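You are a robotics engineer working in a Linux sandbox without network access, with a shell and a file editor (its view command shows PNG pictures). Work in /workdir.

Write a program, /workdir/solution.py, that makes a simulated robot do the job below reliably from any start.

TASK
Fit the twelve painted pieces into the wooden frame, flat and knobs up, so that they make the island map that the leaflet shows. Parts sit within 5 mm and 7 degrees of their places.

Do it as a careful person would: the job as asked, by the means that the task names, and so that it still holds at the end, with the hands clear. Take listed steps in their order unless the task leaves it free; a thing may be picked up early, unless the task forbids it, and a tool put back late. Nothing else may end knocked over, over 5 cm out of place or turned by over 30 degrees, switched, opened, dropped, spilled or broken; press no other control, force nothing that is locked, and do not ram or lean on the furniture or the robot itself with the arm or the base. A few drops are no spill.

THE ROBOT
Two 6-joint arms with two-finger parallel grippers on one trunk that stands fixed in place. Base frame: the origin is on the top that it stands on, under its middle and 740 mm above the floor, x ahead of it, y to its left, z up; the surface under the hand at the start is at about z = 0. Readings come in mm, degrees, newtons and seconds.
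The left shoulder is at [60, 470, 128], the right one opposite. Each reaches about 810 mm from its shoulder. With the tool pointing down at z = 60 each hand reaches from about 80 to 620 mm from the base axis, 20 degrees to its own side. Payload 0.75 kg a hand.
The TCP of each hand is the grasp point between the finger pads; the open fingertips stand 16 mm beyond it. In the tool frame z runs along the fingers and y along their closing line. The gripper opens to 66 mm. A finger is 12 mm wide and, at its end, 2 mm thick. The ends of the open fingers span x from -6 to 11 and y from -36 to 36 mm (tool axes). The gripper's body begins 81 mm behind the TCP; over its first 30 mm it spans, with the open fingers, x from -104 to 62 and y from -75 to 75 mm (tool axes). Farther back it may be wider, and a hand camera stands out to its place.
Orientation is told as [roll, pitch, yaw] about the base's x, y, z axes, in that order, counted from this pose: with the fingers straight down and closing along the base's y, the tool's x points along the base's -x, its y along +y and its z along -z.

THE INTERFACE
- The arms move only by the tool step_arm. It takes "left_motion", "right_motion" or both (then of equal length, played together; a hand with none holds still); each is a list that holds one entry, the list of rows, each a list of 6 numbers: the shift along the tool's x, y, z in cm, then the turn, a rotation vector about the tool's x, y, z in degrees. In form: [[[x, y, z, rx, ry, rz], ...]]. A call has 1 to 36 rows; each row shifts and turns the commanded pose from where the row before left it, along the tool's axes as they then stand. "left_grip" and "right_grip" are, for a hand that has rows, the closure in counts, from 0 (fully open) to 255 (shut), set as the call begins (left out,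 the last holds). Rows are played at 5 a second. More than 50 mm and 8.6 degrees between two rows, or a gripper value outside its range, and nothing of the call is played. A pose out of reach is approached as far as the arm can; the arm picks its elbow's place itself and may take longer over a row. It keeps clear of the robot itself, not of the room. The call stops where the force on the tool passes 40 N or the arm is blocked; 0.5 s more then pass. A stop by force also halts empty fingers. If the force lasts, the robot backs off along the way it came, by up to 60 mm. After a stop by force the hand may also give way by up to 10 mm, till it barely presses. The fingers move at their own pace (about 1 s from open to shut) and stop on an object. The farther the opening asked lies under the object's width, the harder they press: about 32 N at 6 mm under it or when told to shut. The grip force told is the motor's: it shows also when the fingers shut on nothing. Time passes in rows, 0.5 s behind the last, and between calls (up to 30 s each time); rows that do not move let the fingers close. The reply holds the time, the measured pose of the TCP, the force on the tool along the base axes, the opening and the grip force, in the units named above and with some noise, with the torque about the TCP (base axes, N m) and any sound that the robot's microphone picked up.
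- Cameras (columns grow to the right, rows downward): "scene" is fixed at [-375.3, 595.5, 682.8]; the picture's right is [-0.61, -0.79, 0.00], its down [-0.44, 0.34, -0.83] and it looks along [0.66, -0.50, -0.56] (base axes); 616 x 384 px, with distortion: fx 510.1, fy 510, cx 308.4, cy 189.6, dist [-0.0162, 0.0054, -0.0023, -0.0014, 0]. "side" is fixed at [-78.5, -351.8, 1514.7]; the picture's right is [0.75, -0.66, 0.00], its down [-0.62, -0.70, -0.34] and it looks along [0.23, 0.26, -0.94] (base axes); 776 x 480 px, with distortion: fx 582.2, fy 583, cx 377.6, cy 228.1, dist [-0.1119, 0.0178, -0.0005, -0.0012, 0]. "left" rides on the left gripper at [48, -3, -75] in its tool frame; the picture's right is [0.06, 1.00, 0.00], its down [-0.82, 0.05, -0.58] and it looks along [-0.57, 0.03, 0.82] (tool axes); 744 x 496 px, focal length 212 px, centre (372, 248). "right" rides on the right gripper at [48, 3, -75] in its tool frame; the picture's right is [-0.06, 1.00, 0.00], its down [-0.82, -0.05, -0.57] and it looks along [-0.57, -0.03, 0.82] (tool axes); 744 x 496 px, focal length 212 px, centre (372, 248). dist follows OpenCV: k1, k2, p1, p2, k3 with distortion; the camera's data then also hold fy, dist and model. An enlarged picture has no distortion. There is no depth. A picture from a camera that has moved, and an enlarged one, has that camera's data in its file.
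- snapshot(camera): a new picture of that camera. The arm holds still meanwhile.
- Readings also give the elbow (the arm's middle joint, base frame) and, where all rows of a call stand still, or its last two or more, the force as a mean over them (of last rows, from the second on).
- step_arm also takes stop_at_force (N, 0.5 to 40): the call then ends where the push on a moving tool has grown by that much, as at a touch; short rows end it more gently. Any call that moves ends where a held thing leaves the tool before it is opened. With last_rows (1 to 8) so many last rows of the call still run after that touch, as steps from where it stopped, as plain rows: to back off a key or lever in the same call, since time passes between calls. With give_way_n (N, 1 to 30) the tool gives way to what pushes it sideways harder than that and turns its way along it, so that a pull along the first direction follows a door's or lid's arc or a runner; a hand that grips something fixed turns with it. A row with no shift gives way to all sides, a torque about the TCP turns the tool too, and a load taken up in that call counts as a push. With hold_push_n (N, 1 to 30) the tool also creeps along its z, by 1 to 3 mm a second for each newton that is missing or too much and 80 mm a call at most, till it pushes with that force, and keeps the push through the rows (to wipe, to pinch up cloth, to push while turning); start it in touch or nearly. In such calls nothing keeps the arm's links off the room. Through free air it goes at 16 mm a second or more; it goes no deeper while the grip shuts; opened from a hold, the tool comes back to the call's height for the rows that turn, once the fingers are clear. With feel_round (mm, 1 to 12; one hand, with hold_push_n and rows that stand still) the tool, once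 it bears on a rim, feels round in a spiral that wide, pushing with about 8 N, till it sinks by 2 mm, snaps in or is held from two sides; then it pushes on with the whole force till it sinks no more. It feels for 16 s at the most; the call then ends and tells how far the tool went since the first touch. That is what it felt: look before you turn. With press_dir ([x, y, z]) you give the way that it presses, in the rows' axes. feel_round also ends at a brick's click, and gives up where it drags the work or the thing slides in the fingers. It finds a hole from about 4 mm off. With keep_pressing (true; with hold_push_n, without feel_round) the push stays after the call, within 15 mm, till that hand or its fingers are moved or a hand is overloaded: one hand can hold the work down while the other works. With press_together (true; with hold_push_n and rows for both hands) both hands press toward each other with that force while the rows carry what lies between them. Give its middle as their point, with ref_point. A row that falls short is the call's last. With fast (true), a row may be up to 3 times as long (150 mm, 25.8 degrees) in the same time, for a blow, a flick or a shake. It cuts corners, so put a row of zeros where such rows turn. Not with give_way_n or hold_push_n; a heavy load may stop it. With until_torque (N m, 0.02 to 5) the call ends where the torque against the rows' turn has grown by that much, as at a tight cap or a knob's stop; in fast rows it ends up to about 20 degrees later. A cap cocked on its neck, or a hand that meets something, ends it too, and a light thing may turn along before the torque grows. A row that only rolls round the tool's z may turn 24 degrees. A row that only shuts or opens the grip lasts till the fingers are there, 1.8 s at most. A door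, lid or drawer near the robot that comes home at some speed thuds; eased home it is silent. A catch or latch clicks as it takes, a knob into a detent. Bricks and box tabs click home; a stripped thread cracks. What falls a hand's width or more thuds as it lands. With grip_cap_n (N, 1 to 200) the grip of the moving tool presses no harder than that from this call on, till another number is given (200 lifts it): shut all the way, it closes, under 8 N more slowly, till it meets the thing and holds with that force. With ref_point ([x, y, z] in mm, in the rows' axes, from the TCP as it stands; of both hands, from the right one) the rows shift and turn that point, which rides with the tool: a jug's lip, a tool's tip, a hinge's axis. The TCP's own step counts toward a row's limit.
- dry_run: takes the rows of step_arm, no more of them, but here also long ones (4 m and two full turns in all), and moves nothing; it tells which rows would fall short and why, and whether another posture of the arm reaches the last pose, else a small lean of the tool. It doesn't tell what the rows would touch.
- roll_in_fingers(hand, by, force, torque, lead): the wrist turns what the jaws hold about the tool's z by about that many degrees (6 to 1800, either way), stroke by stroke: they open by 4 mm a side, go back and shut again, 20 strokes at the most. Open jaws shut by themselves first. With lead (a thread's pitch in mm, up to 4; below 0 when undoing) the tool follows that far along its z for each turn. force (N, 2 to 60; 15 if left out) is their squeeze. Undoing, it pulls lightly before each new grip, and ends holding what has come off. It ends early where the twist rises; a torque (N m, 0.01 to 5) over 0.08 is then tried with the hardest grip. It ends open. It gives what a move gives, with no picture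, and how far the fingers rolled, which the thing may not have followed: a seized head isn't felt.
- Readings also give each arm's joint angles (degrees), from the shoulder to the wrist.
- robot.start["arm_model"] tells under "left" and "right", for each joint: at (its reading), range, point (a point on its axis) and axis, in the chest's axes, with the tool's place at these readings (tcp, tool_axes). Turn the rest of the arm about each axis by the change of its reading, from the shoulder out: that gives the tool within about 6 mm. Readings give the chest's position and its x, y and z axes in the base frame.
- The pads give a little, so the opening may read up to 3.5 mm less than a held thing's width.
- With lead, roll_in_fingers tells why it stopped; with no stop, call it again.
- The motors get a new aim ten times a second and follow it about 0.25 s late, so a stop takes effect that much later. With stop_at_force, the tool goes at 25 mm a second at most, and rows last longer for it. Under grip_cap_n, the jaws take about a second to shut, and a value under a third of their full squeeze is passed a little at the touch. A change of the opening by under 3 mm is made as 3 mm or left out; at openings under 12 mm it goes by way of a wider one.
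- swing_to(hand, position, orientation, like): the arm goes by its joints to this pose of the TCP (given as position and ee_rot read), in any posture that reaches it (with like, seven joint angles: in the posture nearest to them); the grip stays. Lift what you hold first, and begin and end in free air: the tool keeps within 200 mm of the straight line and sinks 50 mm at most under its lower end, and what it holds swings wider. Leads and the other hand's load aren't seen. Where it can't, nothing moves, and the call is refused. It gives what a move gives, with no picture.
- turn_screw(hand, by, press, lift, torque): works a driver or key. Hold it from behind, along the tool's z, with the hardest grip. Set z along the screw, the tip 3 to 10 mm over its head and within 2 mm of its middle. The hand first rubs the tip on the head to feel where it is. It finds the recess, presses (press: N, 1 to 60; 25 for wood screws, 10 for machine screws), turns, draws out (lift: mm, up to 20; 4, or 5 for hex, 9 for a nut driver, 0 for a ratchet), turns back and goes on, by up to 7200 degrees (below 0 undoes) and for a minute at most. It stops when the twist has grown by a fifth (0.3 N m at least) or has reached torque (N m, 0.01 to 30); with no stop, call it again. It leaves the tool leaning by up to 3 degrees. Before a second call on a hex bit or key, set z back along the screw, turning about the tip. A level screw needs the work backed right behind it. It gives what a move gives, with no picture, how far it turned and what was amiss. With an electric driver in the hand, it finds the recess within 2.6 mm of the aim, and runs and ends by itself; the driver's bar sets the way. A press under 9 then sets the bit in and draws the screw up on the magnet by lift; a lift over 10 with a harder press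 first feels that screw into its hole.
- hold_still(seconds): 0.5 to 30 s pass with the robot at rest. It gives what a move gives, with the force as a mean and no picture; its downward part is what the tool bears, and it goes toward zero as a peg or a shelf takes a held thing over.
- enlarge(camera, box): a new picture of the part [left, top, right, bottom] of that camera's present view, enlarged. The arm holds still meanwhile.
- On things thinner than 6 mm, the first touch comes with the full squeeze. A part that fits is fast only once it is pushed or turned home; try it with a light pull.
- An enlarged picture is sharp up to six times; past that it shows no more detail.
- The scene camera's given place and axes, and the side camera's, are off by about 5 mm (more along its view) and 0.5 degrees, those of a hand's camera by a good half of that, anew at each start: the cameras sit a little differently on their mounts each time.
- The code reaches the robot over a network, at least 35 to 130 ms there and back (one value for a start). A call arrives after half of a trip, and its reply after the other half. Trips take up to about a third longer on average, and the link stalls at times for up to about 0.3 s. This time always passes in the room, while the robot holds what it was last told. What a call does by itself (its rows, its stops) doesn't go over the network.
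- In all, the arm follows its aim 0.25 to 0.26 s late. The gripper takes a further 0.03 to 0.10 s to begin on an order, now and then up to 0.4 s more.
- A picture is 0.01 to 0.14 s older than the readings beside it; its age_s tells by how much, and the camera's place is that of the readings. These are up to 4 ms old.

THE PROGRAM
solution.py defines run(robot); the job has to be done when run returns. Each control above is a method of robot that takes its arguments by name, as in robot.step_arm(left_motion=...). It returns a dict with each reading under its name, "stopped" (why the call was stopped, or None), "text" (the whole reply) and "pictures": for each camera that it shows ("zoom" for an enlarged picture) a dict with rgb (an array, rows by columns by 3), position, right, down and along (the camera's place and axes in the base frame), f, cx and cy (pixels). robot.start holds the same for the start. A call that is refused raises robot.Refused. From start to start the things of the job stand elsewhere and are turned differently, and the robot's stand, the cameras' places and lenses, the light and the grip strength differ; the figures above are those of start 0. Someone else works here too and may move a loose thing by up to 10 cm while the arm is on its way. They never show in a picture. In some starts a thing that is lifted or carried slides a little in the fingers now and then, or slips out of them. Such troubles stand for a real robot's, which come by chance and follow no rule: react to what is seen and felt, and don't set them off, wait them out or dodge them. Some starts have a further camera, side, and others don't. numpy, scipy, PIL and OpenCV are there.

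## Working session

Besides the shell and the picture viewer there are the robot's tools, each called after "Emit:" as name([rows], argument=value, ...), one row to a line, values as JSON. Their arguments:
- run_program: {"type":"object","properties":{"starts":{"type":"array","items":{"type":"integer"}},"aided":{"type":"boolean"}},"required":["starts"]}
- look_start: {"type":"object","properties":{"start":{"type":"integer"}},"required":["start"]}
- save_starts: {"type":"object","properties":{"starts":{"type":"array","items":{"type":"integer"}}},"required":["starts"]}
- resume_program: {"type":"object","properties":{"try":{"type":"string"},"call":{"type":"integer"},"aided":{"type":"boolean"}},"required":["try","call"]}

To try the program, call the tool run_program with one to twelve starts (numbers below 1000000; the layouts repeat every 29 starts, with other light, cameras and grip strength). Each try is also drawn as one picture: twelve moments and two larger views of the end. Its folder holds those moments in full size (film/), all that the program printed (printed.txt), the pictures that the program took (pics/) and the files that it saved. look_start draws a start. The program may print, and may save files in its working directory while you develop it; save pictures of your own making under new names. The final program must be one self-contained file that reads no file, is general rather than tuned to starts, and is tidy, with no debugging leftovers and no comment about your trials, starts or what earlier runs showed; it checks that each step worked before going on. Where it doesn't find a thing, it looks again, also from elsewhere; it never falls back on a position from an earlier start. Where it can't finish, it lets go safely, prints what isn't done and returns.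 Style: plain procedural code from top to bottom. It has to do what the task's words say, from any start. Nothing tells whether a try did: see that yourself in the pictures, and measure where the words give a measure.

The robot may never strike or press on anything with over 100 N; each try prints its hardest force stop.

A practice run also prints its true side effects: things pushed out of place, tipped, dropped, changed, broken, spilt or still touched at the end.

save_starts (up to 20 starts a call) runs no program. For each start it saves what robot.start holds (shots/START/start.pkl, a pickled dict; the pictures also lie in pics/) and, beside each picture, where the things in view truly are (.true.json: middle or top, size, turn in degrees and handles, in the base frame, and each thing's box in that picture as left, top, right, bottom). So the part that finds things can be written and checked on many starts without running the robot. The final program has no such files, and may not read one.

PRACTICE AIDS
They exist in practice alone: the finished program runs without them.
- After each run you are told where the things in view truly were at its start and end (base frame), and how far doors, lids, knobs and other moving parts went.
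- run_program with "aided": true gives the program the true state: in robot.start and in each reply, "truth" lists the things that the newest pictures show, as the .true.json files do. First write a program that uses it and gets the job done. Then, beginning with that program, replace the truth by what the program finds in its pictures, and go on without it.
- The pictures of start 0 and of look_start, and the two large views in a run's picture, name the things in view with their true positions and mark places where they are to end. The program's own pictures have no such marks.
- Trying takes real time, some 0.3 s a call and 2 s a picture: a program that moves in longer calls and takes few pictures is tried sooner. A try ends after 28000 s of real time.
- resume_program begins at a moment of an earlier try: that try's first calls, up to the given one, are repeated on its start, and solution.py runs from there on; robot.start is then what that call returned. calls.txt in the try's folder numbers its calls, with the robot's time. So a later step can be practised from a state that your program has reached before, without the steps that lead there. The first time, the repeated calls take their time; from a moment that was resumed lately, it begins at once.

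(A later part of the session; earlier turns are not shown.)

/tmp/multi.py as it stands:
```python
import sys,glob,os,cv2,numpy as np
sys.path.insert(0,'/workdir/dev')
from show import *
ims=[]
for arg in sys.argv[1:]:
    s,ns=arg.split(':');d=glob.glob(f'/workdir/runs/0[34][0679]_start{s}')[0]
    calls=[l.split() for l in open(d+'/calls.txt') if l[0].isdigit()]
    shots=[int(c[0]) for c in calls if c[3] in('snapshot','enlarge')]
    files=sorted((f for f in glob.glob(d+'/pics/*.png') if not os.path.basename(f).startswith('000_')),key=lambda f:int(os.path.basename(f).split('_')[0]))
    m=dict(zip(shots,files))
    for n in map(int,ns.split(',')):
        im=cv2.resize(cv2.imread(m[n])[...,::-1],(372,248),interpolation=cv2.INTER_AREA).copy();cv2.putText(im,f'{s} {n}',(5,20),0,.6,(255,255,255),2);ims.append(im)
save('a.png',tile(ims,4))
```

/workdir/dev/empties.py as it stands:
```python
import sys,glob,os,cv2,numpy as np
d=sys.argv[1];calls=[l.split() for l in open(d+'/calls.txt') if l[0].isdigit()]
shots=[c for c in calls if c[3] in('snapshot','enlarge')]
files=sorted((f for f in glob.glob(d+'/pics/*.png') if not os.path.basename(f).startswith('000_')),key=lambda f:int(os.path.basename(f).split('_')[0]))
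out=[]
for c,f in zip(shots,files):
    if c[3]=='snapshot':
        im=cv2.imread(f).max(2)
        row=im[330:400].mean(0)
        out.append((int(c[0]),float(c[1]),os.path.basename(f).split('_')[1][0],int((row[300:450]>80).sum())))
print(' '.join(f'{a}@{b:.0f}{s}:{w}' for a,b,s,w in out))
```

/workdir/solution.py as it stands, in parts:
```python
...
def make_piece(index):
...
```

```bash
cd /workdir && sed -n 1020,1546p solution.py
```

```text
    patches = cv2.morphologyEx(painted.astype(np.uint8), cv2.MORPH_CLOSE, np.ones((5, 5)))
    found = []
    for left, top, width, height, area in cv2.connectedComponentsWithStats(patches)[2][1:]:
        middle = raised(points[top + height // 2, left + width // 2], THICKNESS)
        if area < 50 or leaflet_distance(job, np.linspace(eye, middle, 30)).min() <= 0:
            continue
        window = np.s_[max(top - 17, 0):top + height + 17, max(left - 17, 0):left + width + 17]
        if min(layers[window].shape[:2]) < 34:
            continue
        for piece in missing(job):
            score, place = best_match(layers[window], points[window], piece.patterns)
            top_middle = raised(place[:2, 3], THICKNESS)
            z = ground_at(job, top_middle)
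            x, y, _ = top_middle + (eye - top_middle) * z / (eye[2] - THICKNESS)
            if score > 0.45:
                found.append((score, np.array([x, y, z])))
    return [point for _, point in sorted(found, key=lambda each: -each[0])]


def spot_pieces(job, arm):
    """Note where the missing pieces lie that the camera sees from here; returns its picture."""
    rest(job, arm)
    whole, tried = take_picture(job, arm), []
    for point in candidates(job, whole):
        known = [piece.pose[:3, 3] for piece in loose(job)]
        known += [apply(job.frame, piece.seat[:3, 3]) for piece in seated(job)]
        if missing(job) and all(norm(point[:2] - at[:2]) > 20 for at in known + tried):
            tried.append(point)
            identify(job, close_up(job, arm, whole, point), point)
    return whole


def loose(job):
    return [piece for piece in job.pieces if piece.pose is not None]


def seated(job):
    return [piece for piece in job.pieces if piece.seat is not None]


def missing(job):
    return [piece for piece in job.pieces if piece.pose is None and piece.seat is None]


def astray_on_frame(job):
    return [piece for piece in loose(job) if ground_at(job, piece.pose[:3, 3])]


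def search_near(job, piece):
    """Look from several sides where a piece was lost: it may have been moved, or have fallen
    and lean on something."""
    x, y = piece.last_near
    around = raised(grid(*[(-45, 0, 45)] * 2).reshape(-1, 2) + (x, y), FLOOR + 2 * THICKNESS)
    for yaw, arm in product((0, 100, -100), job.arms):
        if piece.pose is not None or y * arm.sign < -60:
            continue
        if take_view(job, arm, (x, y, 0), 270, -yaw * arm.sign):
            whole = spot_pieces(job, arm)
            if piece.pose is None:
                top = apply(fit_fallen(whole, piece, around).pose, (0, 0, THICKNESS))
                seen = fit_fallen(close_up(job, arm, whole, top), piece, [top])
                piece.pose = seen.pose if agrees(seen, 0.76) else None


def survey(job):
    """Look for the missing pieces all over the table, and then again from other sides."""
    first = ((150, 60), (40, 260), (175, 320), (315, 340), (455, 360), (590, 390))
    again = ((480, 560), (240, 560), (480, 420), (230, 380), (480, 280), (150, 220), (260, 70))
    signs = (1, -1) if job.arms[0].joints[0] < -30 else (-1, 1)
    views = [(x, y * sign, 320, 0) for sign in signs for x, y in first]
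    views += [(x, y * sign, 300, 90) for sign in (-1, 1) for x, y in again]
    for x, y, distance, yaw in views:
        if not missing(job):
            return
        arm = job.arms[0] if y > 0 else job.arms[1]
        if take_view(job, arm, (x, y, 0), distance, -yaw * arm.sign):
            spot_pieces(job, arm)


# ---------------------------------------------------------------- planning

def grasp_pose(yaw, pitch):
    """The tool's pose in the axes of a piece that it holds by the knob."""
    return shift(z=18.5 + 0.1 * abs(pitch)) @ downward(yaw, pitch) @ shift(z=-10)


GRASPS = [(grasp_pose(yaw, pitch), (pitch / 12) ** 2)
          for pitch in (0, 12, -12, 24, -24, 36) for yaw in range(0, 360, 10)]


def lifted(place):
    """Where a piece is carried above this place, and away from an arm's base or the pole."""
    above = levelled(place, max(CARRY_HEIGHT, place[2, 3] + 35))
    for foot, radius in FEET:
        out = place[:2, 3] - foot
        above[:2, 3] += out * max((radius + 50) / norm(out) - 1, 0)
    return above


def home_of(piece):
    return shift(*piece.knob, FLOOR)


def awkwardness(job, arm, place, grasp):
    """The cost of working at a piece's place with this grasp; infinite without room for it."""
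    room = np.inf
    for tool in (place @ grasp, lifted(place) @ grasp):
        room = min(room, clearance(job, arm, tool) - MARGIN)
        if room < 3:
            return np.inf
    return 20 / room + (joints_for(arm, tool)[5] / 150) ** 2


def ranked_grasps(job, piece, fitting):
    """(cost, arm, grasp) for all ways to fit a piece or to pick it up, the best first. For
    fitting, the camera should be on the side of the frame's middle and the elbow well bent."""
    place, found = job.frame @ home_of(piece) if fitting else piece.pose, []
    for arm, (grasp, cost) in product(job.arms, GRASPS):
        cost += awkwardness(job, arm, place, grasp)
        cost += sum(3 for used in piece.failed_grasps if used[:3, 0] @ grasp[:3, 0] > 0.8)
        if fitting:
            cost += norm(piece.knob + 60 * grasp[:2, 0]) / 60
            cost += (max(75 - joints_for(arm, place @ grasp)[2], 0) / 12) ** 2
        found.append((cost, arm, grasp))
    return by_cost(found)


def tray_gaps(job, piece, places):
    """The room that a piece would have at these poses in the frame, to the rim and all in it."""
    outlines = laid_out(piece.outline, places)
    gaps = [-outside_by(rectangle(FRAME_HALF - RIM_WIDTH), outlines).max(-1)]
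    gaps += [separation(outlines, laid_out(other.outline, other.seat)) for other in seated(job)]
    gaps += [separation(outlines, laid_out(other.outline, inv(job.frame) @ other.pose))
             for other in astray_on_frame(job) if other is not piece]
    return np.min(gaps, axis=0)


def free_spots(job, piece):
    """Poses on the table and on the frame's bare floor where a piece can be put down."""
    points = grid(np.arange(50, 460, 20), np.arange(-400, 401, 20)).reshape(-1, 2)
    spots = np.array([shift(*point, ground_at(job, (*point, 0))) for point in points])
    spots = spots[(norm(points, axis=1) > 100) & (leaflet_distance(job, spots[:, :3, 3]) > 60)]
    spots = np.concatenate([spots @ turned("Z", yaw) for yaw in range(0, 360, 30)])
    outlines = laid_out(piece.outline, spots)
    beside_frame = separation(outlines, laid_out(rectangle(FRAME_HALF), job.frame)) > 10
    free = beside_frame | (tray_gaps(job, piece, inv(job.frame) @ spots) > 6)
    for other in loose(job):
        if other is not piece:
            free &= separation(outlines, laid_out(other.outline, other.pose)) > 15
    return spots[free]


def relays(job, piece, picks, fits):
    """Some ways to get a piece to its place with a stop on the way."""
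    spots, found = free_spots(job, piece), []
    for (pick_cost, arm, grasp), (fit_cost, taker, regrasp) in product(picks, fits):
        stretch = np.array([norm((spots @ each @ shift(z=-HAND))[:, :3, 3] - hand.shoulder, axis=1)
                            for hand, each in ((arm, grasp), (taker, regrasp))])
        for spot in spots[np.argsort(np.abs(stretch - 400).max(axis=0))[:24:4]]:
            cost = awkwardness(job, arm, spot, grasp) + awkwardness(job, taker, spot, regrasp)
            found.append((pick_cost + fit_cost + cost + RELAY_COST / 2, arm, grasp, spot))
    return found


def moves_for(job, piece):
    """(cost, arm, grasp, spot) for a piece's next move, the best first: straight into the frame,
    with no spot, or to a spot from where the other hand or another grasp gets it there."""
    fits = ranked_grasps(job, piece, fitting=True)
    direct = by_cost((cost + awkwardness(job, arm, piece.pose, grasp), arm, grasp, None)
                     for cost, arm, grasp in fits)
    easy = [move for move in direct if move[0] < fits[0][0] + RELAY_COST]
    yield from easy
    picks, fits = ranked_grasps(job, piece, fitting=False)[:45], fits[:45]
    for first in range(3):
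        some = relays(job, piece, picks[first::3], fits[::len(fits) // 16 + 1])
        yield from by_cost(direct[len(easy):] + some)


def plan(job, piece):
    """(arm, grasp, spot) for the best move whose pick-up the robot says it can make."""
    refused = set()
    for _, arm, grasp, spot in moves_for(job, piece):
        if (arm.side, id(grasp)) not in refused:
            turn_to(job, arm)
            if route(job, arm, lifted(piece.pose) @ grasp, [piece.pose @ grasp]):
                return arm, grasp, spot
            refused.add((arm.side, id(grasp)))
    raise Trouble(f"neither hand gets {piece.name} to its place")


def entry_of(job, piece):
    """The pose near its place at which a piece drops into the frame most easily, and the room
    that it has there."""
    steps = np.arange(-5, 5.1, 0.2)
    shifts = np.array([shift(x, y) for x, y in product(steps, steps)])
    places = np.concatenate([shifts @ home_of(piece) @ turned("Z", yaw)
                             for yaw in np.arange(-2, 2.1, 0.5)])
    gaps = tray_gaps(job, piece, places)
    astray = norm(places[:, :2, 3] - piece.knob, axis=1) + 100 * np.abs(places[:, 1, 0])
    best = np.argmax(np.minimum(gaps, 2.5) - 0.05 * astray)
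    return places[best], gaps[best]


# ---------------------------------------------------------------- measuring at the frame

def holds_knob(arm):
    return 7 < arm.gap < 17


def see_hold(arm, pictures):
    """Measure how the piece sits in the fingers and blank it out of the pictures; returns
    whether it was seen there."""
    piece, tool = arm.piece, tool_pose(arm)
    for swing in (0, 12, -12, 25, -25):
        guess = tool @ shift(z=10) @ turned("Y", swing) @ shift(z=-10) @ arm.hold
        seen = fit_piece(pictures, piece, [guess], np.array([3, 3, 3, 4, 4, 6]), 4)
        if agrees(seen, 0.6):
            arm.hold = inv(tool) @ seen.pose
            corners = np.r_[raised(piece.outline, -1), raised(piece.outline, THICKNESS + 1)]
            for picture in pictures:
                shadow = project(picture, apply(seen.pose, corners)).astype(np.float32)
                blank_out(picture, cv2.convexHull(shadow)[:, 0])
            return True
    return False


def check_hold(job, arm):
    """Pictures past the held piece, after making sure of how it is held."""
    pictures = look(job, arm, tool_pose(arm) @ arm.hold)
    if not (holds_knob(arm) and see_hold(arm, pictures)):
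        raise Trouble(f"{arm.piece.name} is not held by its knob")
    return pictures


def fit_tray(job, pictures):
    """The pose of the frame and the pieces in it as one body. One that is far from the expected
    pose has to match clearly better, as a sliver of a piece can match by chance."""
    marks = np.concatenate(
        [rim_marks(), *(moved_marks(piece.seat, all_marks(piece)) for piece in seated(job))])
    spread = np.array([2, 2, 0.7, 0.2, 0.2, 0.7])
    near = fit(pictures, marks, job.frame, spread, (3, 2, 1.5, 1.2))
    if near.share > 0.8:
        return near.pose
    far = max((fit(pictures, marks, job.frame @ shift(x, y), spread, (6, 3.5, 2, 1.2))
               for x, y in ((0, 0), *rectangle(5))), key=lambda each: each.count)
    return far.pose if far.count > 1.25 * near.count + 30 else near.pose


def see_tray(job, pictures):
    """The frame's pose; the seats of the pieces in it are brought up to date."""
    rim = fit(pictures, rim_marks(), fit_tray(job, pictures),
              np.array([0.5, 0.5, 0.3, 0.1, 0.1, 0.3]), (2, 1.2))
    if not agrees(rim, 0.4, 60):
        raise Trouble("the frame is not where it was")
    for piece in seated(job):
        seen = fit(pictures, all_marks(piece), rim.pose @ piece.seat,
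                   np.array([1.5, 1.5, 0, 0, 0, 1.5]), (3.5, 2, 1.2, 0.7))
        if agrees(seen, 0.6):
            piece.seat = levelled(inv(rim.pose) @ seen.pose, FLOOR)
    job.frame = levelled(rim.pose, 0)
    return rim.pose


def see_work(job, arm):
    """Measure the held piece and the frame; returns the frame's pose as seen from here."""
    return see_tray(job, check_hold(job, arm))


def highest_corner(piece, place):
    """How far the underside of a piece with this pose in the frame rises above the floor."""
    return apply(place, raised(piece.outline, 0))[:, 2].max() - FLOOR


def lies_home(piece, seat):
    """Whether a piece with this pose in the frame lies flat at its place."""
    return (tilt(seat) < 4.5 and highest_corner(piece, seat) < 4.5
            and norm(seat[:2, 3] - piece.knob) < 4.5 and abs(heading(seat)) < 5)


def inspect(job, arm, piece):
    """Check that a piece lies flat at its place; one that does not counts as loose again."""
    guess, piece.seat = piece.seat, None
    piece.last_near = (job.frame @ guess)[:2, 3]
    pictures = look(job, arm, job.frame @ guess)
    tray = see_tray(job, pictures)
    seen = fit_piece(pictures[1:], piece, [tray @ guess], np.array([4, 4, 5, 8, 8, 6]), 4)
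    if not agrees(seen, 0.6):
        return
    if lies_home(piece, inv(tray) @ seen.pose):
        flat = fit(pictures[1:], all_marks(piece), tray @ levelled(inv(tray) @ seen.pose, FLOOR),
                   np.array([2, 2, 0.5, 0.3, 0.3, 2]), (1.5, 1.0, 0.7))
        piece.seat = levelled(inv(tray) @ flat.pose, FLOOR)
    else:
        piece.pose = seen.pose


def review(job):
    """Inspect every piece in the frame."""
    for arm in job.arms:
        half = [piece for piece in seated(job) if piece.knob[0] * arm.sign < 0]
        middle = apply(job.frame, (-50 * arm.sign, 0, RIM_TOP))
        if half and not take_view(job, arm, middle, 200, 0):
            raise Trouble(f"the {arm.side} hand has no view of the frame")
        for piece in half:
            inspect(job, arm, piece)


# ---------------------------------------------------------------- handling pieces

def find_again(job, arm, piece, grasp):
    """Look at a piece from just above; returns whether it still lies about where it was."""
    expected = piece.pose
    travel(job, arm, lifted(expected) @ grasp, WIDE)
    picture = look(job, arm, expected)[1]
    piece.pose, piece.last_near = fit_loose(picture, piece, expected), expected[:2, 3]
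    if piece.pose is None:
        identify(job, picture, expected[:3, 3])
    if piece.pose is None or norm(untwist(inv(expected) @ piece.pose)) > 12:
        return False
    if piece.paint_marks is None:
        piece.paint_marks = learn_paint_marks(picture, piece, piece.pose)
    return True


def pick(job, arm, piece, grasp):
    place, piece.pose = piece.pose, None
    goal = place @ grasp
    move_straight(job, arm, shift(z=12) @ goal, AJAR)
    settle(job, arm, goal, 1.0, above=10)
    if not lined_up(arm, goal, 2.5, 10) or sink(job, arm, goal[2, 3]) > 4:
        raise Trouble(f"the {arm.side} hand does not get to {piece.name}")
    rest(job, arm, SHUT)
    arm.piece, arm.hold = piece, inv(tool_pose(arm)) @ place
    move_straight(job, arm, lifted(place) @ grasp)
    check_hold(job, arm)


def let_go(job, arm):
    """Open the fingers and draw them up; returns where the piece was left."""
    tool = tool_pose(arm)
    place, arm.piece = tool @ arm.hold, None
    rest(job, arm, AJAR)
    move_straight(job, arm, shift(*(lifted(place) - place)[:3, 3]) @ tool)
    rest(job, arm, WIDE)
    return place


def put_down(job, arm, spot):
    piece = arm.piece
    travel(job, arm, lifted(spot) @ inv(arm.hold))
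    see_hold(arm, look(job, arm, tool_pose(arm) @ arm.hold))
    goal = spot @ inv(arm.hold)
    move_straight(job, arm, shift(z=HOVER + 3) @ goal)
    settle(job, arm, goal, 1.5, above=HOVER)
    sink(job, arm, goal[2, 3] - 0.5)
    piece.pose = levelled(let_go(job, arm), spot[2, 3])


def dip_into_gap(job, arm):
    """Line the held piece up with its gap and lower it half way in; returns the frame's pose,
    or None if the piece caught on an edge."""
    piece = arm.piece
    for attempt in range(6):
        tray = see_work(job, arm)
        entry, room = entry_of(job, piece)
        slack = np.clip(0.35 * room, 0.25, 0.8)
        goal = tray @ shift(z=ENTRY) @ entry @ inv(arm.hold)
        if attempt and lined_up(arm, goal, 1.4 * slack, HOVER - ENTRY):
            break
        settle(job, arm, goal, slack, above=HOVER - ENTRY)
    sink(job, arm, goal[2, 3] - ENTRY + DIP)
    tray = see_work(job, arm)
    reached = inv(tray) @ tool_pose(arm) @ arm.hold
    return tray if highest_corner(piece, reached) < THICKNESS - 1.5 else None


def slide_home(job, arm, tray):
    """Slide the dipped piece to its place and lower it; returns whether it came to the floor."""
    goal = tray @ shift(*arm.piece.packing) @ home_of(arm.piece) @ inv(arm.hold)
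    extra_lead = arm.extra_lead
    settle(job, arm, goal, 0.35, above=DIP - 1, tries=6)
    arm.extra_lead = extra_lead
    return sink(job, arm, goal[2, 3] - 0.5) < 3


def fit_in(job, arm):
    """Carry the held piece to the frame and leave it at its place."""
    piece = arm.piece
    travel(job, arm, lifted(job.frame @ home_of(piece)) @ inv(arm.hold))
    see_work(job, arm)
    for _ in range(3):
        over_gap = job.frame @ shift(z=HOVER + 3) @ entry_of(job, piece)[0]
        move_straight(job, arm, over_gap @ inv(arm.hold))
        tray = dip_into_gap(job, arm)
        if tray is not None and slide_home(job, arm, tray):
            break
    else:
        raise Trouble(f"{piece.name} does not go into its gap")
    piece.seat = levelled(inv(tray) @ let_go(job, arm), FLOOR)
    inspect(job, arm, piece)
    if piece.seat is None:
        raise Trouble(f"{piece.name} does not lie flat at its place")


def free_hand(job, arm):
    """Lift the hand clear of whatever it was at, and put down what it still holds."""
    tool, piece = tool_pose(arm), arm.piece
    if tool[2, 3] < CARRY_HEIGHT + 15:
        move_straight(job, arm, shift(z=CARRY_HEIGHT + 25 - tool[2, 3]) @ tool)
    if arm.halted:
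        take_command(job, arm)
    if piece is None:
        return
    if arm.gap < 3:
        piece.last_near, arm.piece = tool[:2, 3], None
        return
    spots = free_spots(job, piece)
    for spot in spots[np.argsort(norm(spots[:, :2, 3] - piece.last_near, axis=1))]:
        grasp = inv(arm.hold)
        if (awkwardness(job, arm, spot, grasp) < 2
                and route(job, arm, lifted(spot) @ grasp, [spot @ grasp])):
            put_down(job, arm, spot)
            return
    raise Trouble(f"no spot to put {piece.name} down")


# ---------------------------------------------------------------- the job

def begin(robot):
    return SimpleNamespace(
        robot=robot, arms=[make_arm(robot.start, "left", 1), make_arm(robot.start, "right", -1)],
        pieces=[make_piece(index) for index in ORDER],
        frame=None, leaflet=None, wall=np.inf, errors=np.zeros(30),
        ready=False,    # the arms' errors, the frame's place and the leaflet's are known
        upset=True,     # the hands and the frame have to be seen to before the next move
        vain_surveys=0, done=False)


def take_stock(job):
    """Free the hands and learn how things stand, at the beginning and after any trouble."""
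    for arm in job.arms:
        free_hand(job, arm)
    if job.ready:
        find_frame(job, job.arms[0])
        return
    for arm in job.arms:
        park(job, arm)
    for arm in job.arms:
        if len(arm.sightings) < 4:
            measure_tint(job, arm)
            calibrate(job, arm)
    find_leaflet(job, job.arms[1])
    job.ready = True


def make_room(job, piece):
    """If a piece's gap is too narrow, count the neighbour most in its way as loose again."""
    if seated(job) and entry_of(job, piece)[1] < 0:
        wanted = laid_out(piece.outline, shift(*piece.packing) @ home_of(piece))
        gaps = [separation(wanted, laid_out(other.outline, other.seat)) for other in seated(job)]
        other = seated(job)[np.argmin(gaps)]
        other.pose, other.seat = job.frame @ other.seat, None


def move_piece(job, piece):
    """One move of a piece: into the frame, or to a spot on its way there."""
    arm, grasp, spot = plan(job, piece)
    piece.failed_grasps.append(grasp)
    if find_again(job, arm, piece, grasp):
        pick(job, arm, piece, grasp)
        if spot is None:
            fit_in(job, arm)
        else:
            put_down(job, arm, spot)
        piece.failed_grasps.pop()


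def next_step(job):
    """Move the first loose piece on; when none is left, make sure that all lie in place."""
    if job.upset:
        take_stock(job)
    for piece in missing(job):
        if piece.last_near is not None:
            search_near(job, piece)
    if missing(job) and (job.vain_surveys < 2 or not loose(job)):
        survey(job)
        job.vain_surveys += bool(missing(job))
    if job.upset and not (missing(job) or astray_on_frame(job)):
        review(job)
        if missing(job):
            raise Trouble(f"{missing(job)[0].name} is not where it was put")
    if job.upset and loose(job):
        make_room(job, loose(job)[0])
    job.upset = False
    if loose(job):
        move_piece(job, loose(job)[0])
    elif not missing(job):
        review(job)
        job.done = len(seated(job)) == len(job.pieces)


def attempt(job, step, *arguments):
    """Run a step; returns whether it went without trouble. A picture or a posture that gives
    no usable numbers counts as trouble too."""
    try:
        step(job, *arguments)
    except (Trouble, job.robot.Refused, ValueError, cv2.error) as trouble:
        print(f"Trouble: {trouble}")
        job.upset = True
        return False
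    return True


def run(robot):
    job, troubles = begin(robot), 0
    for _ in range(MOST_STEPS):
        troubles += not attempt(job, next_step)
        if job.done or troubles == MOST_TROUBLES or job.vain_surveys == MOST_VAIN_SURVEYS:
            break
    for arm in job.arms:
        attempt(job, free_hand, arm)
        attempt(job, park, arm)
    undone = [piece.name for piece in job.pieces if piece.seat is None]
    if job.done:
        print("All twelve pieces lie in place.")
    else:
        print("Not fitted: " + ", ".join(undone) if undone else "The last check was not made.")
```

```bash
cd /workdir && cat > /tmp/err41.py <<'E'
import numpy as np, importlib.util
sp=importlib.util.spec_from_file_location('s','/workdir/solution.py');import sys;sys.dont_write_bytecode=True
S=importlib.util.module_from_spec(sp);sp.loader.exec_module(S)
knobs=np.array([S.make_piece(i).knob for i in range(12)])
R={
2048:((357,-10),"413 71 408 23 414 -28 408 -88 357 73 351 18 373 -43 350 -92 306 67 301 6 310 -40 299 -87"),
2049:((307,-60),"363 21 358 -27 364 -78 359 -137 307 23 301 -33 323 -92 302 -141 257 16 251 -44 261 -91 249 -137"),
2050:((357,-10),"413 71 408 23 414 -29 408 -88 358 73 351 18 373 -42 352 -90 306 66 301 4 310 -41 299 -87"),
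2052:((357,-10),"413 71 408 22 414 -29 408 -88 358 73 351 17 373 -43 351 -92 305 66 301 5 310 -40 299 -85"),
2053:((357,-10),"412 71 408 22 414 -29 408 -89 356 72 351 18 373 -42 352 -92 305 66 301 6 311 -39 299 -87"),
2054:((357,-10),"413 71 408 23 414 -29 408 -88 358 73 351 17 373 -42 351 -92 305 66 301 5 311 -41 299 -87"),
2055:((307,-60),"364 24 359 -25 365 -76 360 -137 309 25 302 -31 324 -91 304 -140 257 18 252 -43 262 -89 253 -135"),
2056:((207,-60),"263 22 258 -27 264 -78 259 -137 208 23 202 -32 224 -92 202 -141 155 16 151 -44 161 -90 150 -136"),
2057:((307,-60),"363 22 358 -27 364 -78 358 -138 308 23 301 -33 323 -93 302 -141 255 17 251 -44 261 -89 249 -137"),
2058:((257,-10),"313 71 308 22 314 -29 308 -87 258 72 250 16 273 -43 251 -92 205 66 201 4 211 -40 199 -87"),
2059:((307,-60),"363 21 358 -27 364 -78 359 -138 308 23 301 -32 323 -92 302 -141 257 16 251 -44 260 -89 249 -137"),
2060:((357,-60),"413 22 408 -27 414 -78 409 -138 358 23 351 -32 373 -91 352 -141 306 17 301 -44 311 -90 300 -136")}
for s,(f,t) in R.items():
    p=np.array(t.split(),float).reshape(-1,2)
    nom=np.c_[f[0]+knobs[:,1],f[1]-knobs[:,0]]
    e=p-nom;print(s,'max %.1f'%np.linalg.norm(e,axis=1).max(),'mean',e.mean(0).round(1))
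E
python3 /tmp/err41.py; sed -i 's/0\[34\]\[0679\]/0[34][01679]/' /tmp/multi.py; for s in 2057 2059 2060; do echo == $s; awk '$1 ~ /^[0-9]/ {print $4}' runs/041_start$s/calls.txt | sort | uniq -c | tr '\n' ' '; echo; grep -v '^[0-9]* [0-9.]* s [a-z_]*$' runs/041_start$s/calls.txt | head -5; python3 dev/empties.py runs/041_start$s | cut -c1-2500; done
```

```text
2048 max 4.1 mean [0.4 0.8]
2049 max 5.1 mean [0.9 0.8]
2050 max 5.9 mean [0.7 0.7]
2052 max 5.4 mean [0.5 0.6]
2053 max 4.3 mean [0.4 0.6]
2054 max 4.2 mean [0.6 0.5]
2055 max 7.8 mean [2.2 2.5]
2056 max 5.1 mean [1.  1.2]
2057 max 5.1 mean [0.7 1. ]
2058 max 4.8 mean [0.5 0.3]
2059 max 5.1 mean [0.9 1. ]
2060 max 5.1 mean [0.9 1.3]
== 2057
    103 dry_run     147 enlarge     144 snapshot     656 step_arm       3 swing_to 
7@9l:150 11@13l:138 16@19l:150 21@25l:150 26@30l:150 32@42l:150 37@47l:150 42@51l:150 44@51r:150 50@60r:138 55@66r:150 60@74r:113 65@79r:150 71@92r:113 76@96r:150 81@102r:150 86@106r:150 90@112r:150 100@125r:150 106@131r:150 111@136r:150 115@140r:150 120@144r:150 126@152l:150 131@158l:150 136@162l:150 142@168l:150 151@177r:150 163@186r:69 173@197l:145 180@204r:150 186@209r:148 197@217r:67 202@222r:78 206@224r:79 211@227r:79 215@229r:79 231@242r:150 239@254l:150 247@261l:78 252@265l:77 265@281r:150 278@291r:80 283@294r:80 287@296r:79 294@301r:79 300@304r:78 316@318r:150 322@324r:150 331@331r:73 336@334r:63 340@337r:68 344@339r:68 349@342r:65 362@353r:141 370@364l:150 384@375l:77 389@381l:75 410@403r:150 419@410r:76 424@417r:73 428@420r:75 432@422r:76 437@425r:75 453@438r:150 459@448r:150 468@454r:74 473@462r:75 477@464r:75 483@468r:76 487@471r:75 500@482r:150 508@496l:150 519@504l:79 524@509l:78 545@532r:131 554@540r:79 559@543r:77 563@546r:78 568@549r:79 575@554r:78 579@557r:79 592@568r:150 598@573r:150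 607@580r:77 612@585r:74 616@588r:74 624@594r:71 628@596r:73 644@610r:150 650@617r:150 660@625r:70 665@630r:75 669@632r:75 678@639r:75 682@642r:75 695@652r:150 703@664l:150 715@673l:77 720@678l:76 724@681l:79 740@694l:79 744@696l:79 757@707l:150 763@714l:150 775@724l:81 780@732l:82 784@735l:82 802@749l:82 806@752l:83 819@762l:150 827@774r:150 835@781r:75 840@788r:72 844@792r:77 852@797r:77 857@801r:77 869@811r:150 877@827l:150 882@831l:150 888@838l:150 900@847l:78 905@853l:74 922@873r:150 931@880r:71 936@883r:75 940@886r:75 957@900r:77 983@920r:76 992@927r:76 996@930r:77 1006@938r:150 1013@950l:150 1016@952l:150 1019@954l:150 1022@956l:150 1025@959l:150 1028@961l:150 1035@971r:150 1038@973r:150 1041@974r:150 1044@976r:150 1047@978r:150 1050@980r:150
== 2059
     99 dry_run     145 enlarge     141 snapshot     594 step_arm       2 swing_to 
7@9l:150 11@13l:128 16@19l:150 21@26l:150 26@31l:150 32@43l:150 37@48l:150 42@51l:150 44@52r:150 50@61r:138 55@66r:150 60@73r:150 65@78r:150 71@90r:98 76@94r:150 81@99r:150 86@103r:150 90@109r:150 102@124r:150 107@129r:150 112@135r:150 118@140r:150 122@143r:150 128@151l:150 132@155l:150 138@159l:150 144@164l:150 152@175r:70 165@185r:27 172@195l:129 179@202r:150 185@220r:141 195@227r:73 200@233r:76 218@253l:74 228@261l:36 233@266l:80 237@268l:68 241@270l:67 245@272l:62 260@283l:149 268@294r:150 278@302r:80 283@306r:80 287@308r:78 291@310r:80 296@313r:80 312@326r:150 318@332r:150 327@338r:76 332@343r:43 336@345r:46 341@348r:40 345@350r:53 361@364r:96 369@375l:146 377@381l:60 382@385l:76 396@402r:150 406@409r:76 411@414r:74 415@417r:72 419@419r:72 424@422r:71 435@431r:150 441@436r:140 449@442r:72 454@447r:78 458@450r:78 464@453r:78 470@457r:78 486@470r:150 494@480l:150 502@486l:83 507@494l:83 511@496l:83 515@498l:83 520@501l:83 533@511l:150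 539@520l:150 552@530l:76 557@536l:74 574@556r:150 584@563r:74 589@567r:19 593@569r:64 597@572r:64 604@576r:66 617@587r:101 623@593r:150 633@601r:62 638@606r:73 642@608r:74 646@610r:75 652@614r:75 667@627r:150 673@632r:150 681@637r:71 686@645r:14 690@649r:66 710@664r:60 716@668r:62 732@681r:120 740@691l:150 749@698l:78 754@702l:72 758@705l:74 763@708l:75 769@712l:75 773@715l:75 789@727l:150 797@738r:150 807@745r:74 812@748r:72 816@752r:75 820@754r:75 826@759r:77 835@766r:105 843@779l:150 855@788l:78 860@793l:75 875@811r:150 886@819r:73 891@822r:78 895@825r:77 905@832r:77 919@843r:78 925@847r:77 934@855r:150 941@866l:150 944@868l:150 947@869l:150 950@870l:150 953@872l:150 956@874l:150 963@883r:150 966@885r:150 969@887r:150 972@890r:150 975@892r:150 978@894r:150
== 2060
    104 dry_run     152 enlarge     151 snapshot     604 step_arm       2 swing_to 
7@9l:150 11@13l:130 16@18l:150 21@24l:150 26@29l:150 32@41l:150 37@46l:150 42@50l:150 44@50r:150 50@59r:146 55@65r:150 60@71r:150 65@77r:150 71@89r:136 76@94r:150 81@98r:150 86@102r:150 90@109r:150 99@120r:150 105@126r:150 109@131r:150 114@137r:150 119@141r:150 125@149l:150 130@154l:150 135@158l:150 144@168r:142 155@176r:80 160@181r:81 164@183r:80 170@186r:81 176@190r:79 192@202r:150 200@214l:150 209@221l:79 214@226l:74 229@246r:99 236@258l:150 244@273r:88 252@278r:38 257@284r:80 261@286r:79 265@288r:81 269@290r:80 277@296r:150 283@301r:150 292@307r:79 297@311r:80 301@314r:72 306@316r:72 311@319r:75 325@330r:150 333@342l:150 341@347l:78 346@351l:77 360@369r:150 369@376r:73 374@383r:75 378@386r:72 383@388r:68 388@391r:66 399@400r:150 405@409r:140 414@415r:73 419@421r:80 423@423r:81 427@425r:80 435@430r:79 440@433r:82 456@446r:150 464@455l:150 476@464l:82 481@469l:80 485@472l:81 488@473l:82 493@476l:79 506@486l:150 514@498r:150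 523@504r:79 528@509r:70 532@512r:73 537@515r:72 542@518r:74 557@530r:149 563@536r:150 577@547r:72 582@554r:80 586@557r:79 591@560r:77 596@563r:78 611@575r:150 618@586r:150 626@592r:67 631@597r:81 635@600r:81 642@605r:81 655@615r:81 661@619r:81 668@626r:78 682@642l:130 687@647l:150 690@649l:150 693@651l:150 696@653l:150 703@663r:150 706@664r:150 709@666r:150 712@668r:150 718@674r:150 730@683r:80 736@694r:80 740@697r:81 760@712r:82 767@717r:81 783@730r:150 791@742l:150 800@748l:79 805@755l:80 809@758l:80 813@760l:80 818@763l:79 829@773l:150 837@785r:132 845@791r:73 850@796r:74 854@799r:77 860@803r:78 865@807r:77 878@816r:150 886@831l:150 897@840l:78 902@846l:78 917@864r:150 929@872r:76 934@880r:70 938@883r:75 947@890r:74 953@894r:76 966@904r:150 973@917l:150 976@919l:150 979@921l:150 982@923l:150 985@926l:150 988@928l:150 995@938r:150 998@940r:150 1001@941r:150 1004@942r:150 1007@944r:150 1010@946r:150
```

View /workdir/runs/041_start2057/film.png

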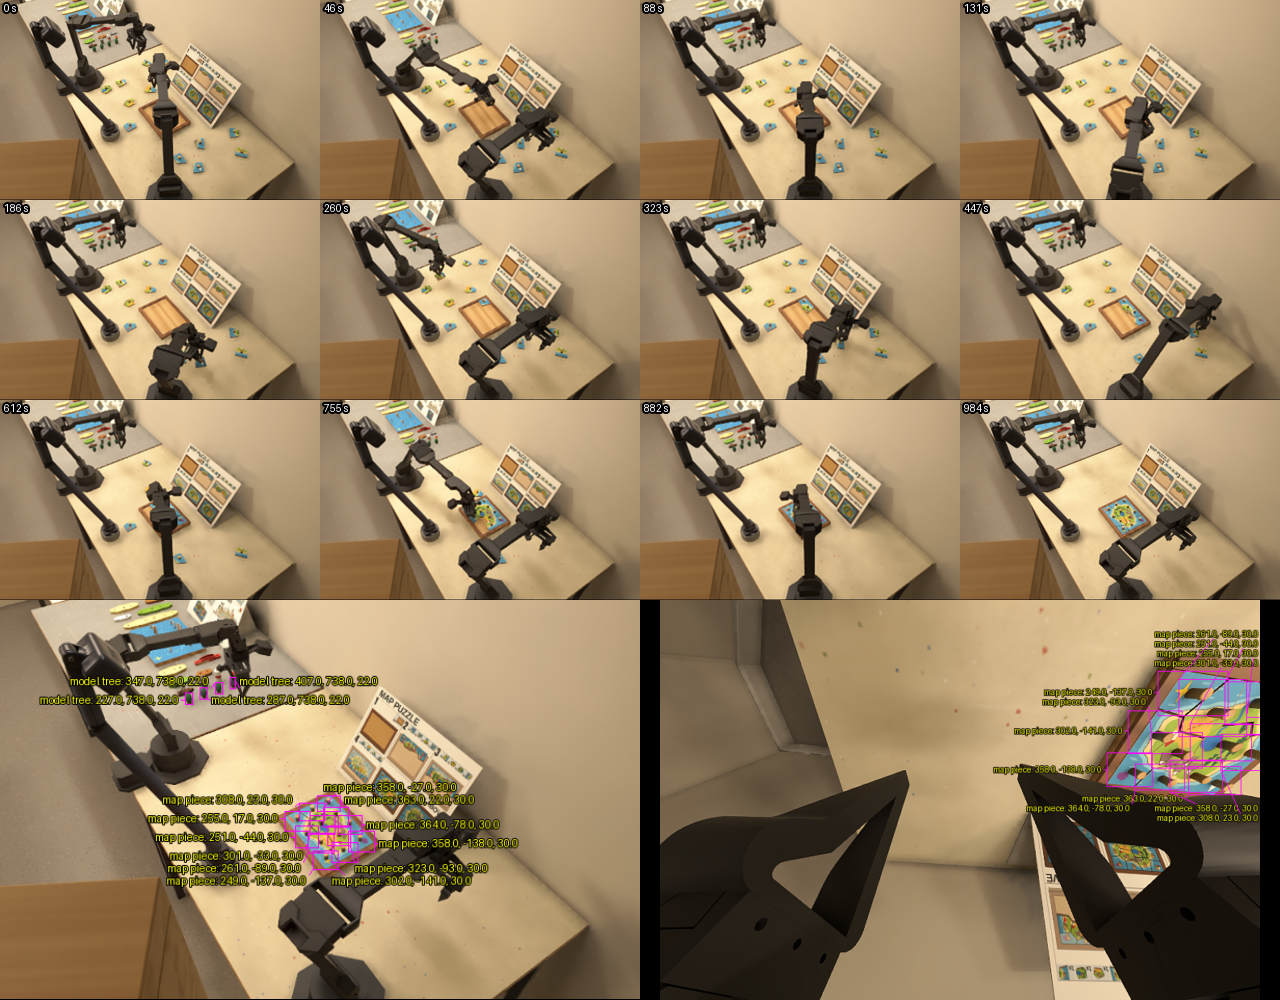

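```bash
cd /workdir && cat dev/stats.py | head -40; echo ------; sed -i 's/^knobs=.*/knobs=np.array([(lambda c:(c.min(0)+c.max(0))\/2)(S.cell_outline(i,S.WOOD_INSET)) for i in range(12)])/' /tmp/err41.py && python3 /tmp/err41.py; python3 /tmp/multi.py 2057:151,163,173,180,186 2059:152,165,172,179,185 2060:655,661,668,682,687,718
```

```text
import sys,re,glob
def nums(s): return [float(x) for x in re.findall(r'-?\d+\.?\d*',s)]
for d in sys.argv[1:]:
    L=open(d+'/verbose.txt').read().split('\n');out=[];room=None;cur='';fresh=False
    for l in L:
        t=l.split('] ',1)[-1]
        if t.startswith('=== plan'):
            if cur: out.append(cur)
            w=t.split();cur=f"{w[2]}{w[3][0].upper()}{'' if t.endswith('None') else '>'}";fresh=True
        elif t.startswith('entry'): room=nums(t)[-1]
        elif t.startswith('dipped'): cur+=f' {room:.1f}/{t.split()[1]}'
        elif t.startswith('CAUGHT'): cur+=f' {room:.1f}X'
        elif t.startswith('lies_home') and fresh:
            v=nums(t);fresh=False;cur+=f" ({v[1]-v[6]:+.1f},{v[2]-v[7]:+.1f})"+('' if 'True' in t else f' NOTFLAT z{v[3]} t{v[5]}')
        elif 'TROUBLE' in t and t.split()[0] in('pick','fit_in','put_down','review'): cur+=' !'+t.split('TROUBLE')[1]
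    print(d,' | '.join(out+[cur]),L[-2])
------
2048 max 3.0 mean [0.6 0.8]
2049 max 3.0 mean [1.  0.8]
2050 max 2.5 mean [0.9 0.7]
2052 max 2.2 mean [0.7 0.6]
2053 max 2.5 mean [0.6 0.6]
2054 max 2.5 mean [0.8 0.5]
2055 max 5.3 mean [2.4 2.5]
2056 max 3.3 mean [1.2 1.2]
2057 max 3.0 mean [0.9 1. ]
2058 max 2.2 mean [0.7 0.2]
2059 max 3.0 mean [1. 1.]
2060 max 3.3 mean [1.1 1.2]
```

View /workdir/view/a.png

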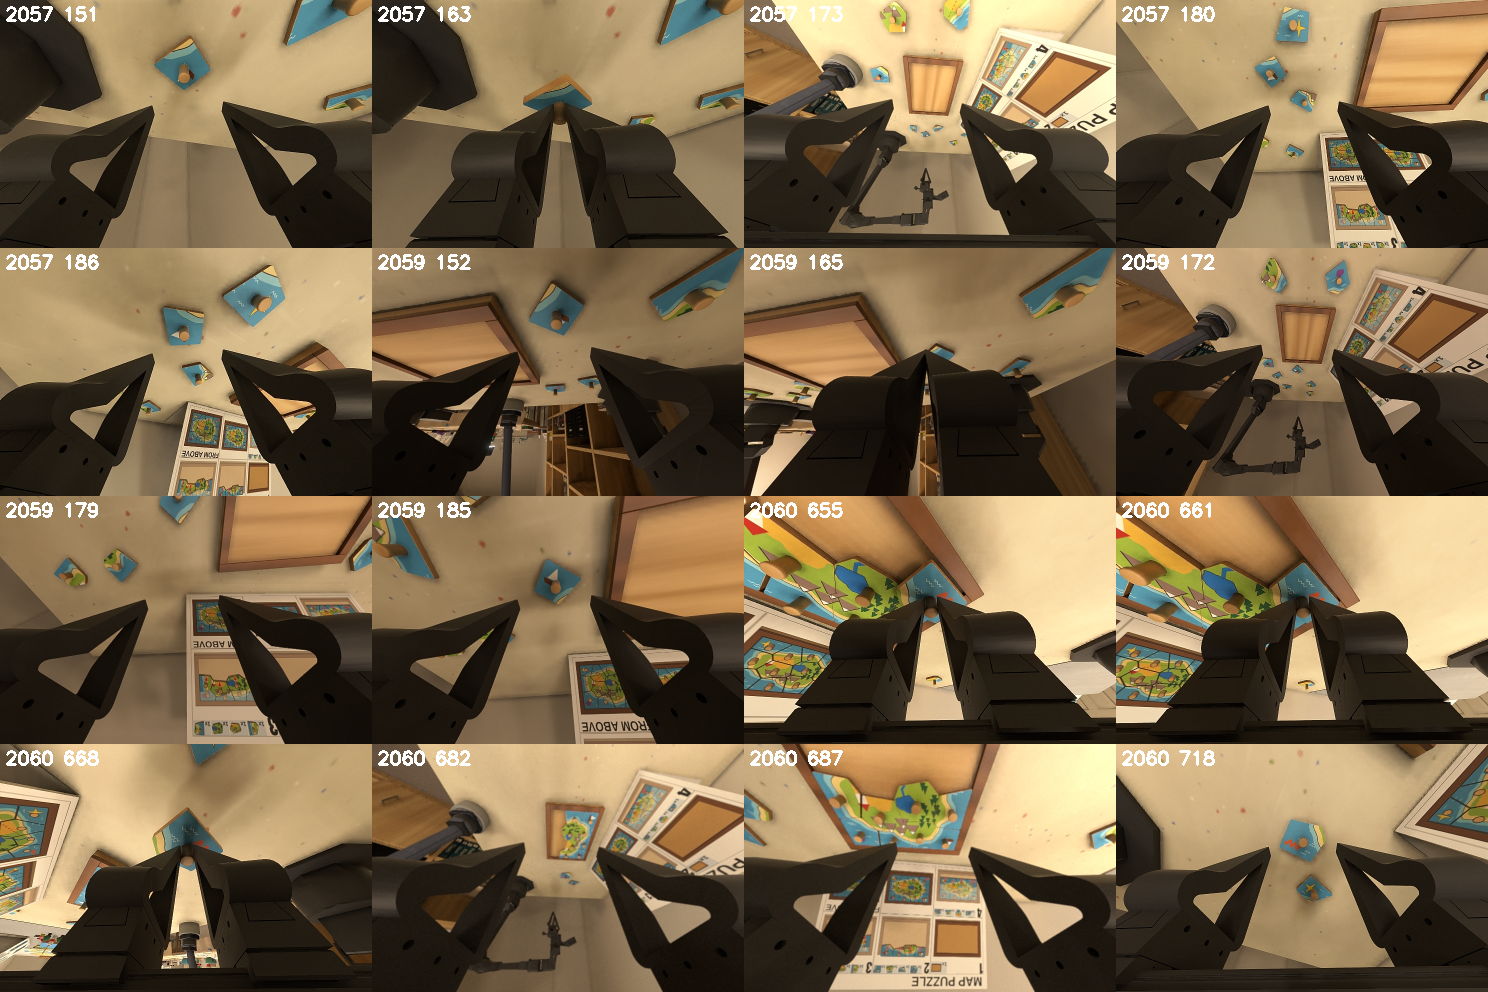

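```bash
cd /workdir && cat dev/framemove.py; echo -----; cat dev/fpics.py | head -30; python3 dev/empties.py runs/041_start2055 | cut -c1-2600
```

```text
"""How far the frame moved in a try, from the fixed camera's first and last pictures."""
import sys,json,glob,cv2,numpy as np
sys.dont_write_bytecode=True
sys.path.insert(0,'/workdir/dev')
from replay import load
from types import SimpleNamespace
m=load('/workdir/dev/clean.py')
def moved(d,xy):
    c=json.load(open(d+'/pics/000_scene.json'));fs=sorted(glob.glob(d+'/film/*.png'))
    K=np.array([[c['f'],0,c['cx']-.5],[0,c['fy'],c['cy']-.5],[0,0,1]]);K2=K.copy();K2[1,1]=c['f']
    o,n=m.outline_points(m.rectangle(m.FRAME_HALF),6);marks=m.make_marks(o,m.RIM_TOP,n,(0.2,-1,-.3))
    marks=np.r_[marks,m.make_marks(o,0,n,(0.2,-1,-.3))];T=m.planar(*xy,-90)
    eye=m.apply(m.inv(T),c['position']);front=((eye-marks[:,:3])*marks[:,3:6]).sum(1)>0
    marks=marks[front==(marks[:,2]==0)];out=[]
    for k,f in enumerate((fs[0],fs[-1])):
        im=cv2.undistort(cv2.imread(f)[...,::-1],K,np.array(c['dist']),None,K2).astype(np.float32)/200
        p=SimpleNamespace(rgb=im,camera=m.camera_pose(c),focal=c['f'],centre=K[:2,2])
        if k==0: T=m.fit([p],marks,T,np.array([20,20,20,1,1,2]),(20,12,6,4)).pose
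        out.append(m.fit([p],marks,T,np.array([5,5,.01,.01,.01,3]),(6,4,3,3)).pose)
    return m.inv(out[0])@out[1]
if __name__=='__main__':
    mid=np.array([(lambda c:(c.min(0)+c.max(0))/2)(m.cell_outline(i,m.WOOD_INSET)) for i in range(12)])
    for k,f,s in ((2037,(357,-60),"414,23 409,-25 416,-76 411,-135 359,24 352,-30 375,-90 354,-141 307,18 303,-43 313,-89 302,-136"),
                  (2040,(357,-10),"413,72 408,23 414,-28 409,-88 358,73 351,18 374,-42 352,-91 306,67 302,5 312,-41 300,-86"),
                  (2044,(357,-10),"413,71 408,21 414,-30 408,-89 357,73 351,16 373,-44 351,-91 305,66 301,5 311,-39 299,-87")):
        M=moved(f'runs/040_start{k}',f);p=m.raised(np.array([list(map(float,t.split(','))) for t in s.split()]),0)
        q=m.apply(m.inv(m.planar(*f,-90)@M),p)[:,:2]
        print(k,'frame moved',m.untwist(M)[[0,1,5]].round(2),'errors in frame',np.linalg.norm(q-mid,axis=1).round(1))
-----
import sys,glob,os,cv2,numpy as np
sys.path.insert(0,'/workdir/dev')
from show import *
d=sys.argv[1];calls=[l.split() for l in open(d+'/calls.txt') if l[0].isdigit()]
shots=[int(c[0]) for c in calls if c[3] in('snapshot','enlarge')]
files=sorted((f for f in glob.glob(d+'/pics/*.png') if not os.path.basename(f).startswith('000_')),key=lambda f:int(os.path.basename(f).split('_')[0]))
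print(len(shots),len(files));m=dict(zip(shots,files));ims=[]
for n in map(int,sys.argv[2:]):
    n=min(k for k in m if k>=n);im=cv2.imread(m[n])[...,::-1].copy();print(n,m[n])
    cv2.putText(im,str(n),(5,20),0,.6,(255,255,255),2);ims.append(im)
save('a.png',tile(ims,2))
7@9l:150 11@13l:130 16@18l:150 21@25l:150 26@30l:150 32@42l:150 37@47l:150 42@51l:150 44@52r:150 50@60r:146 55@67r:150 60@73r:150 65@78r:150 71@91r:112 76@96r:150 81@101r:150 86@105r:150 90@111r:150 99@123r:150 106@130r:150 111@135r:150 118@143r:150 123@147r:150 129@154l:150 133@159l:150 138@163l:150 143@167l:150 147@171l:150 155@181r:150 164@188r:76 169@195r:80 173@197r:81 179@200r:80 185@204r:80 199@216r:150 207@228l:150 216@235l:77 221@239l:78 238@259r:108 246@265r:38 251@269r:81 255@272r:80 262@276r:80 266@278r:80 281@291r:150 287@298r:150 297@305r:74 302@311r:51 306@313r:53 312@317r:65 316@320r:65 327@329r:122 335@342l:150 346@350l:71 351@355l:76 368@375r:150 378@382r:75 383@390r:77 387@393r:74 394@397r:67 399@400r:68 414@412r:150 420@422r:149 432@432r:73 437@438r:80 441@441r:80 450@448r:80 455@451r:81 469@463r:150 477@474l:150 487@481l:78 492@488l:75 496@490l:78 500@493l:77 507@497l:77 523@510l:150 529@519l:150 538@526l:76 543@530l:75 561@551r:150 573@561r:82 578@565r:75 582@568r:75 590@574r:75 595@578r:75 609@590r:139 615@596r:150 625@605r:71 630@609r:76 634@612r:76 638@615r:76 642@617r:76 654@627r:150 660@636r:150 671@644r:78 676@650r:80 680@653r:80 685@657r:80 700@669r:78 704@671r:80 720@684r:148 728@694l:150 739@702l:78 744@708l:73 748@712l:75 758@719l:74 762@722l:73 766@725l:75 779@735l:150 787@745r:150 796@752r:73 801@755r:76 805@759r:77 808@761r:76 813@764r:75 829@778r:150 837@791l:150 846@798l:78 851@803l:76 868@823r:150 879@831r:74 884@840r:68 888@844r:72 893@847r:72 900@853r:72 905@857r:74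 913@863r:72 919@868r:73 929@876r:150 936@889l:150 939@892l:150 942@894l:150 945@896l:150 948@898l:150 951@901l:150 958@911r:150 961@913r:150 964@915r:150 967@917r:150 970@920r:150 973@922r:150
```

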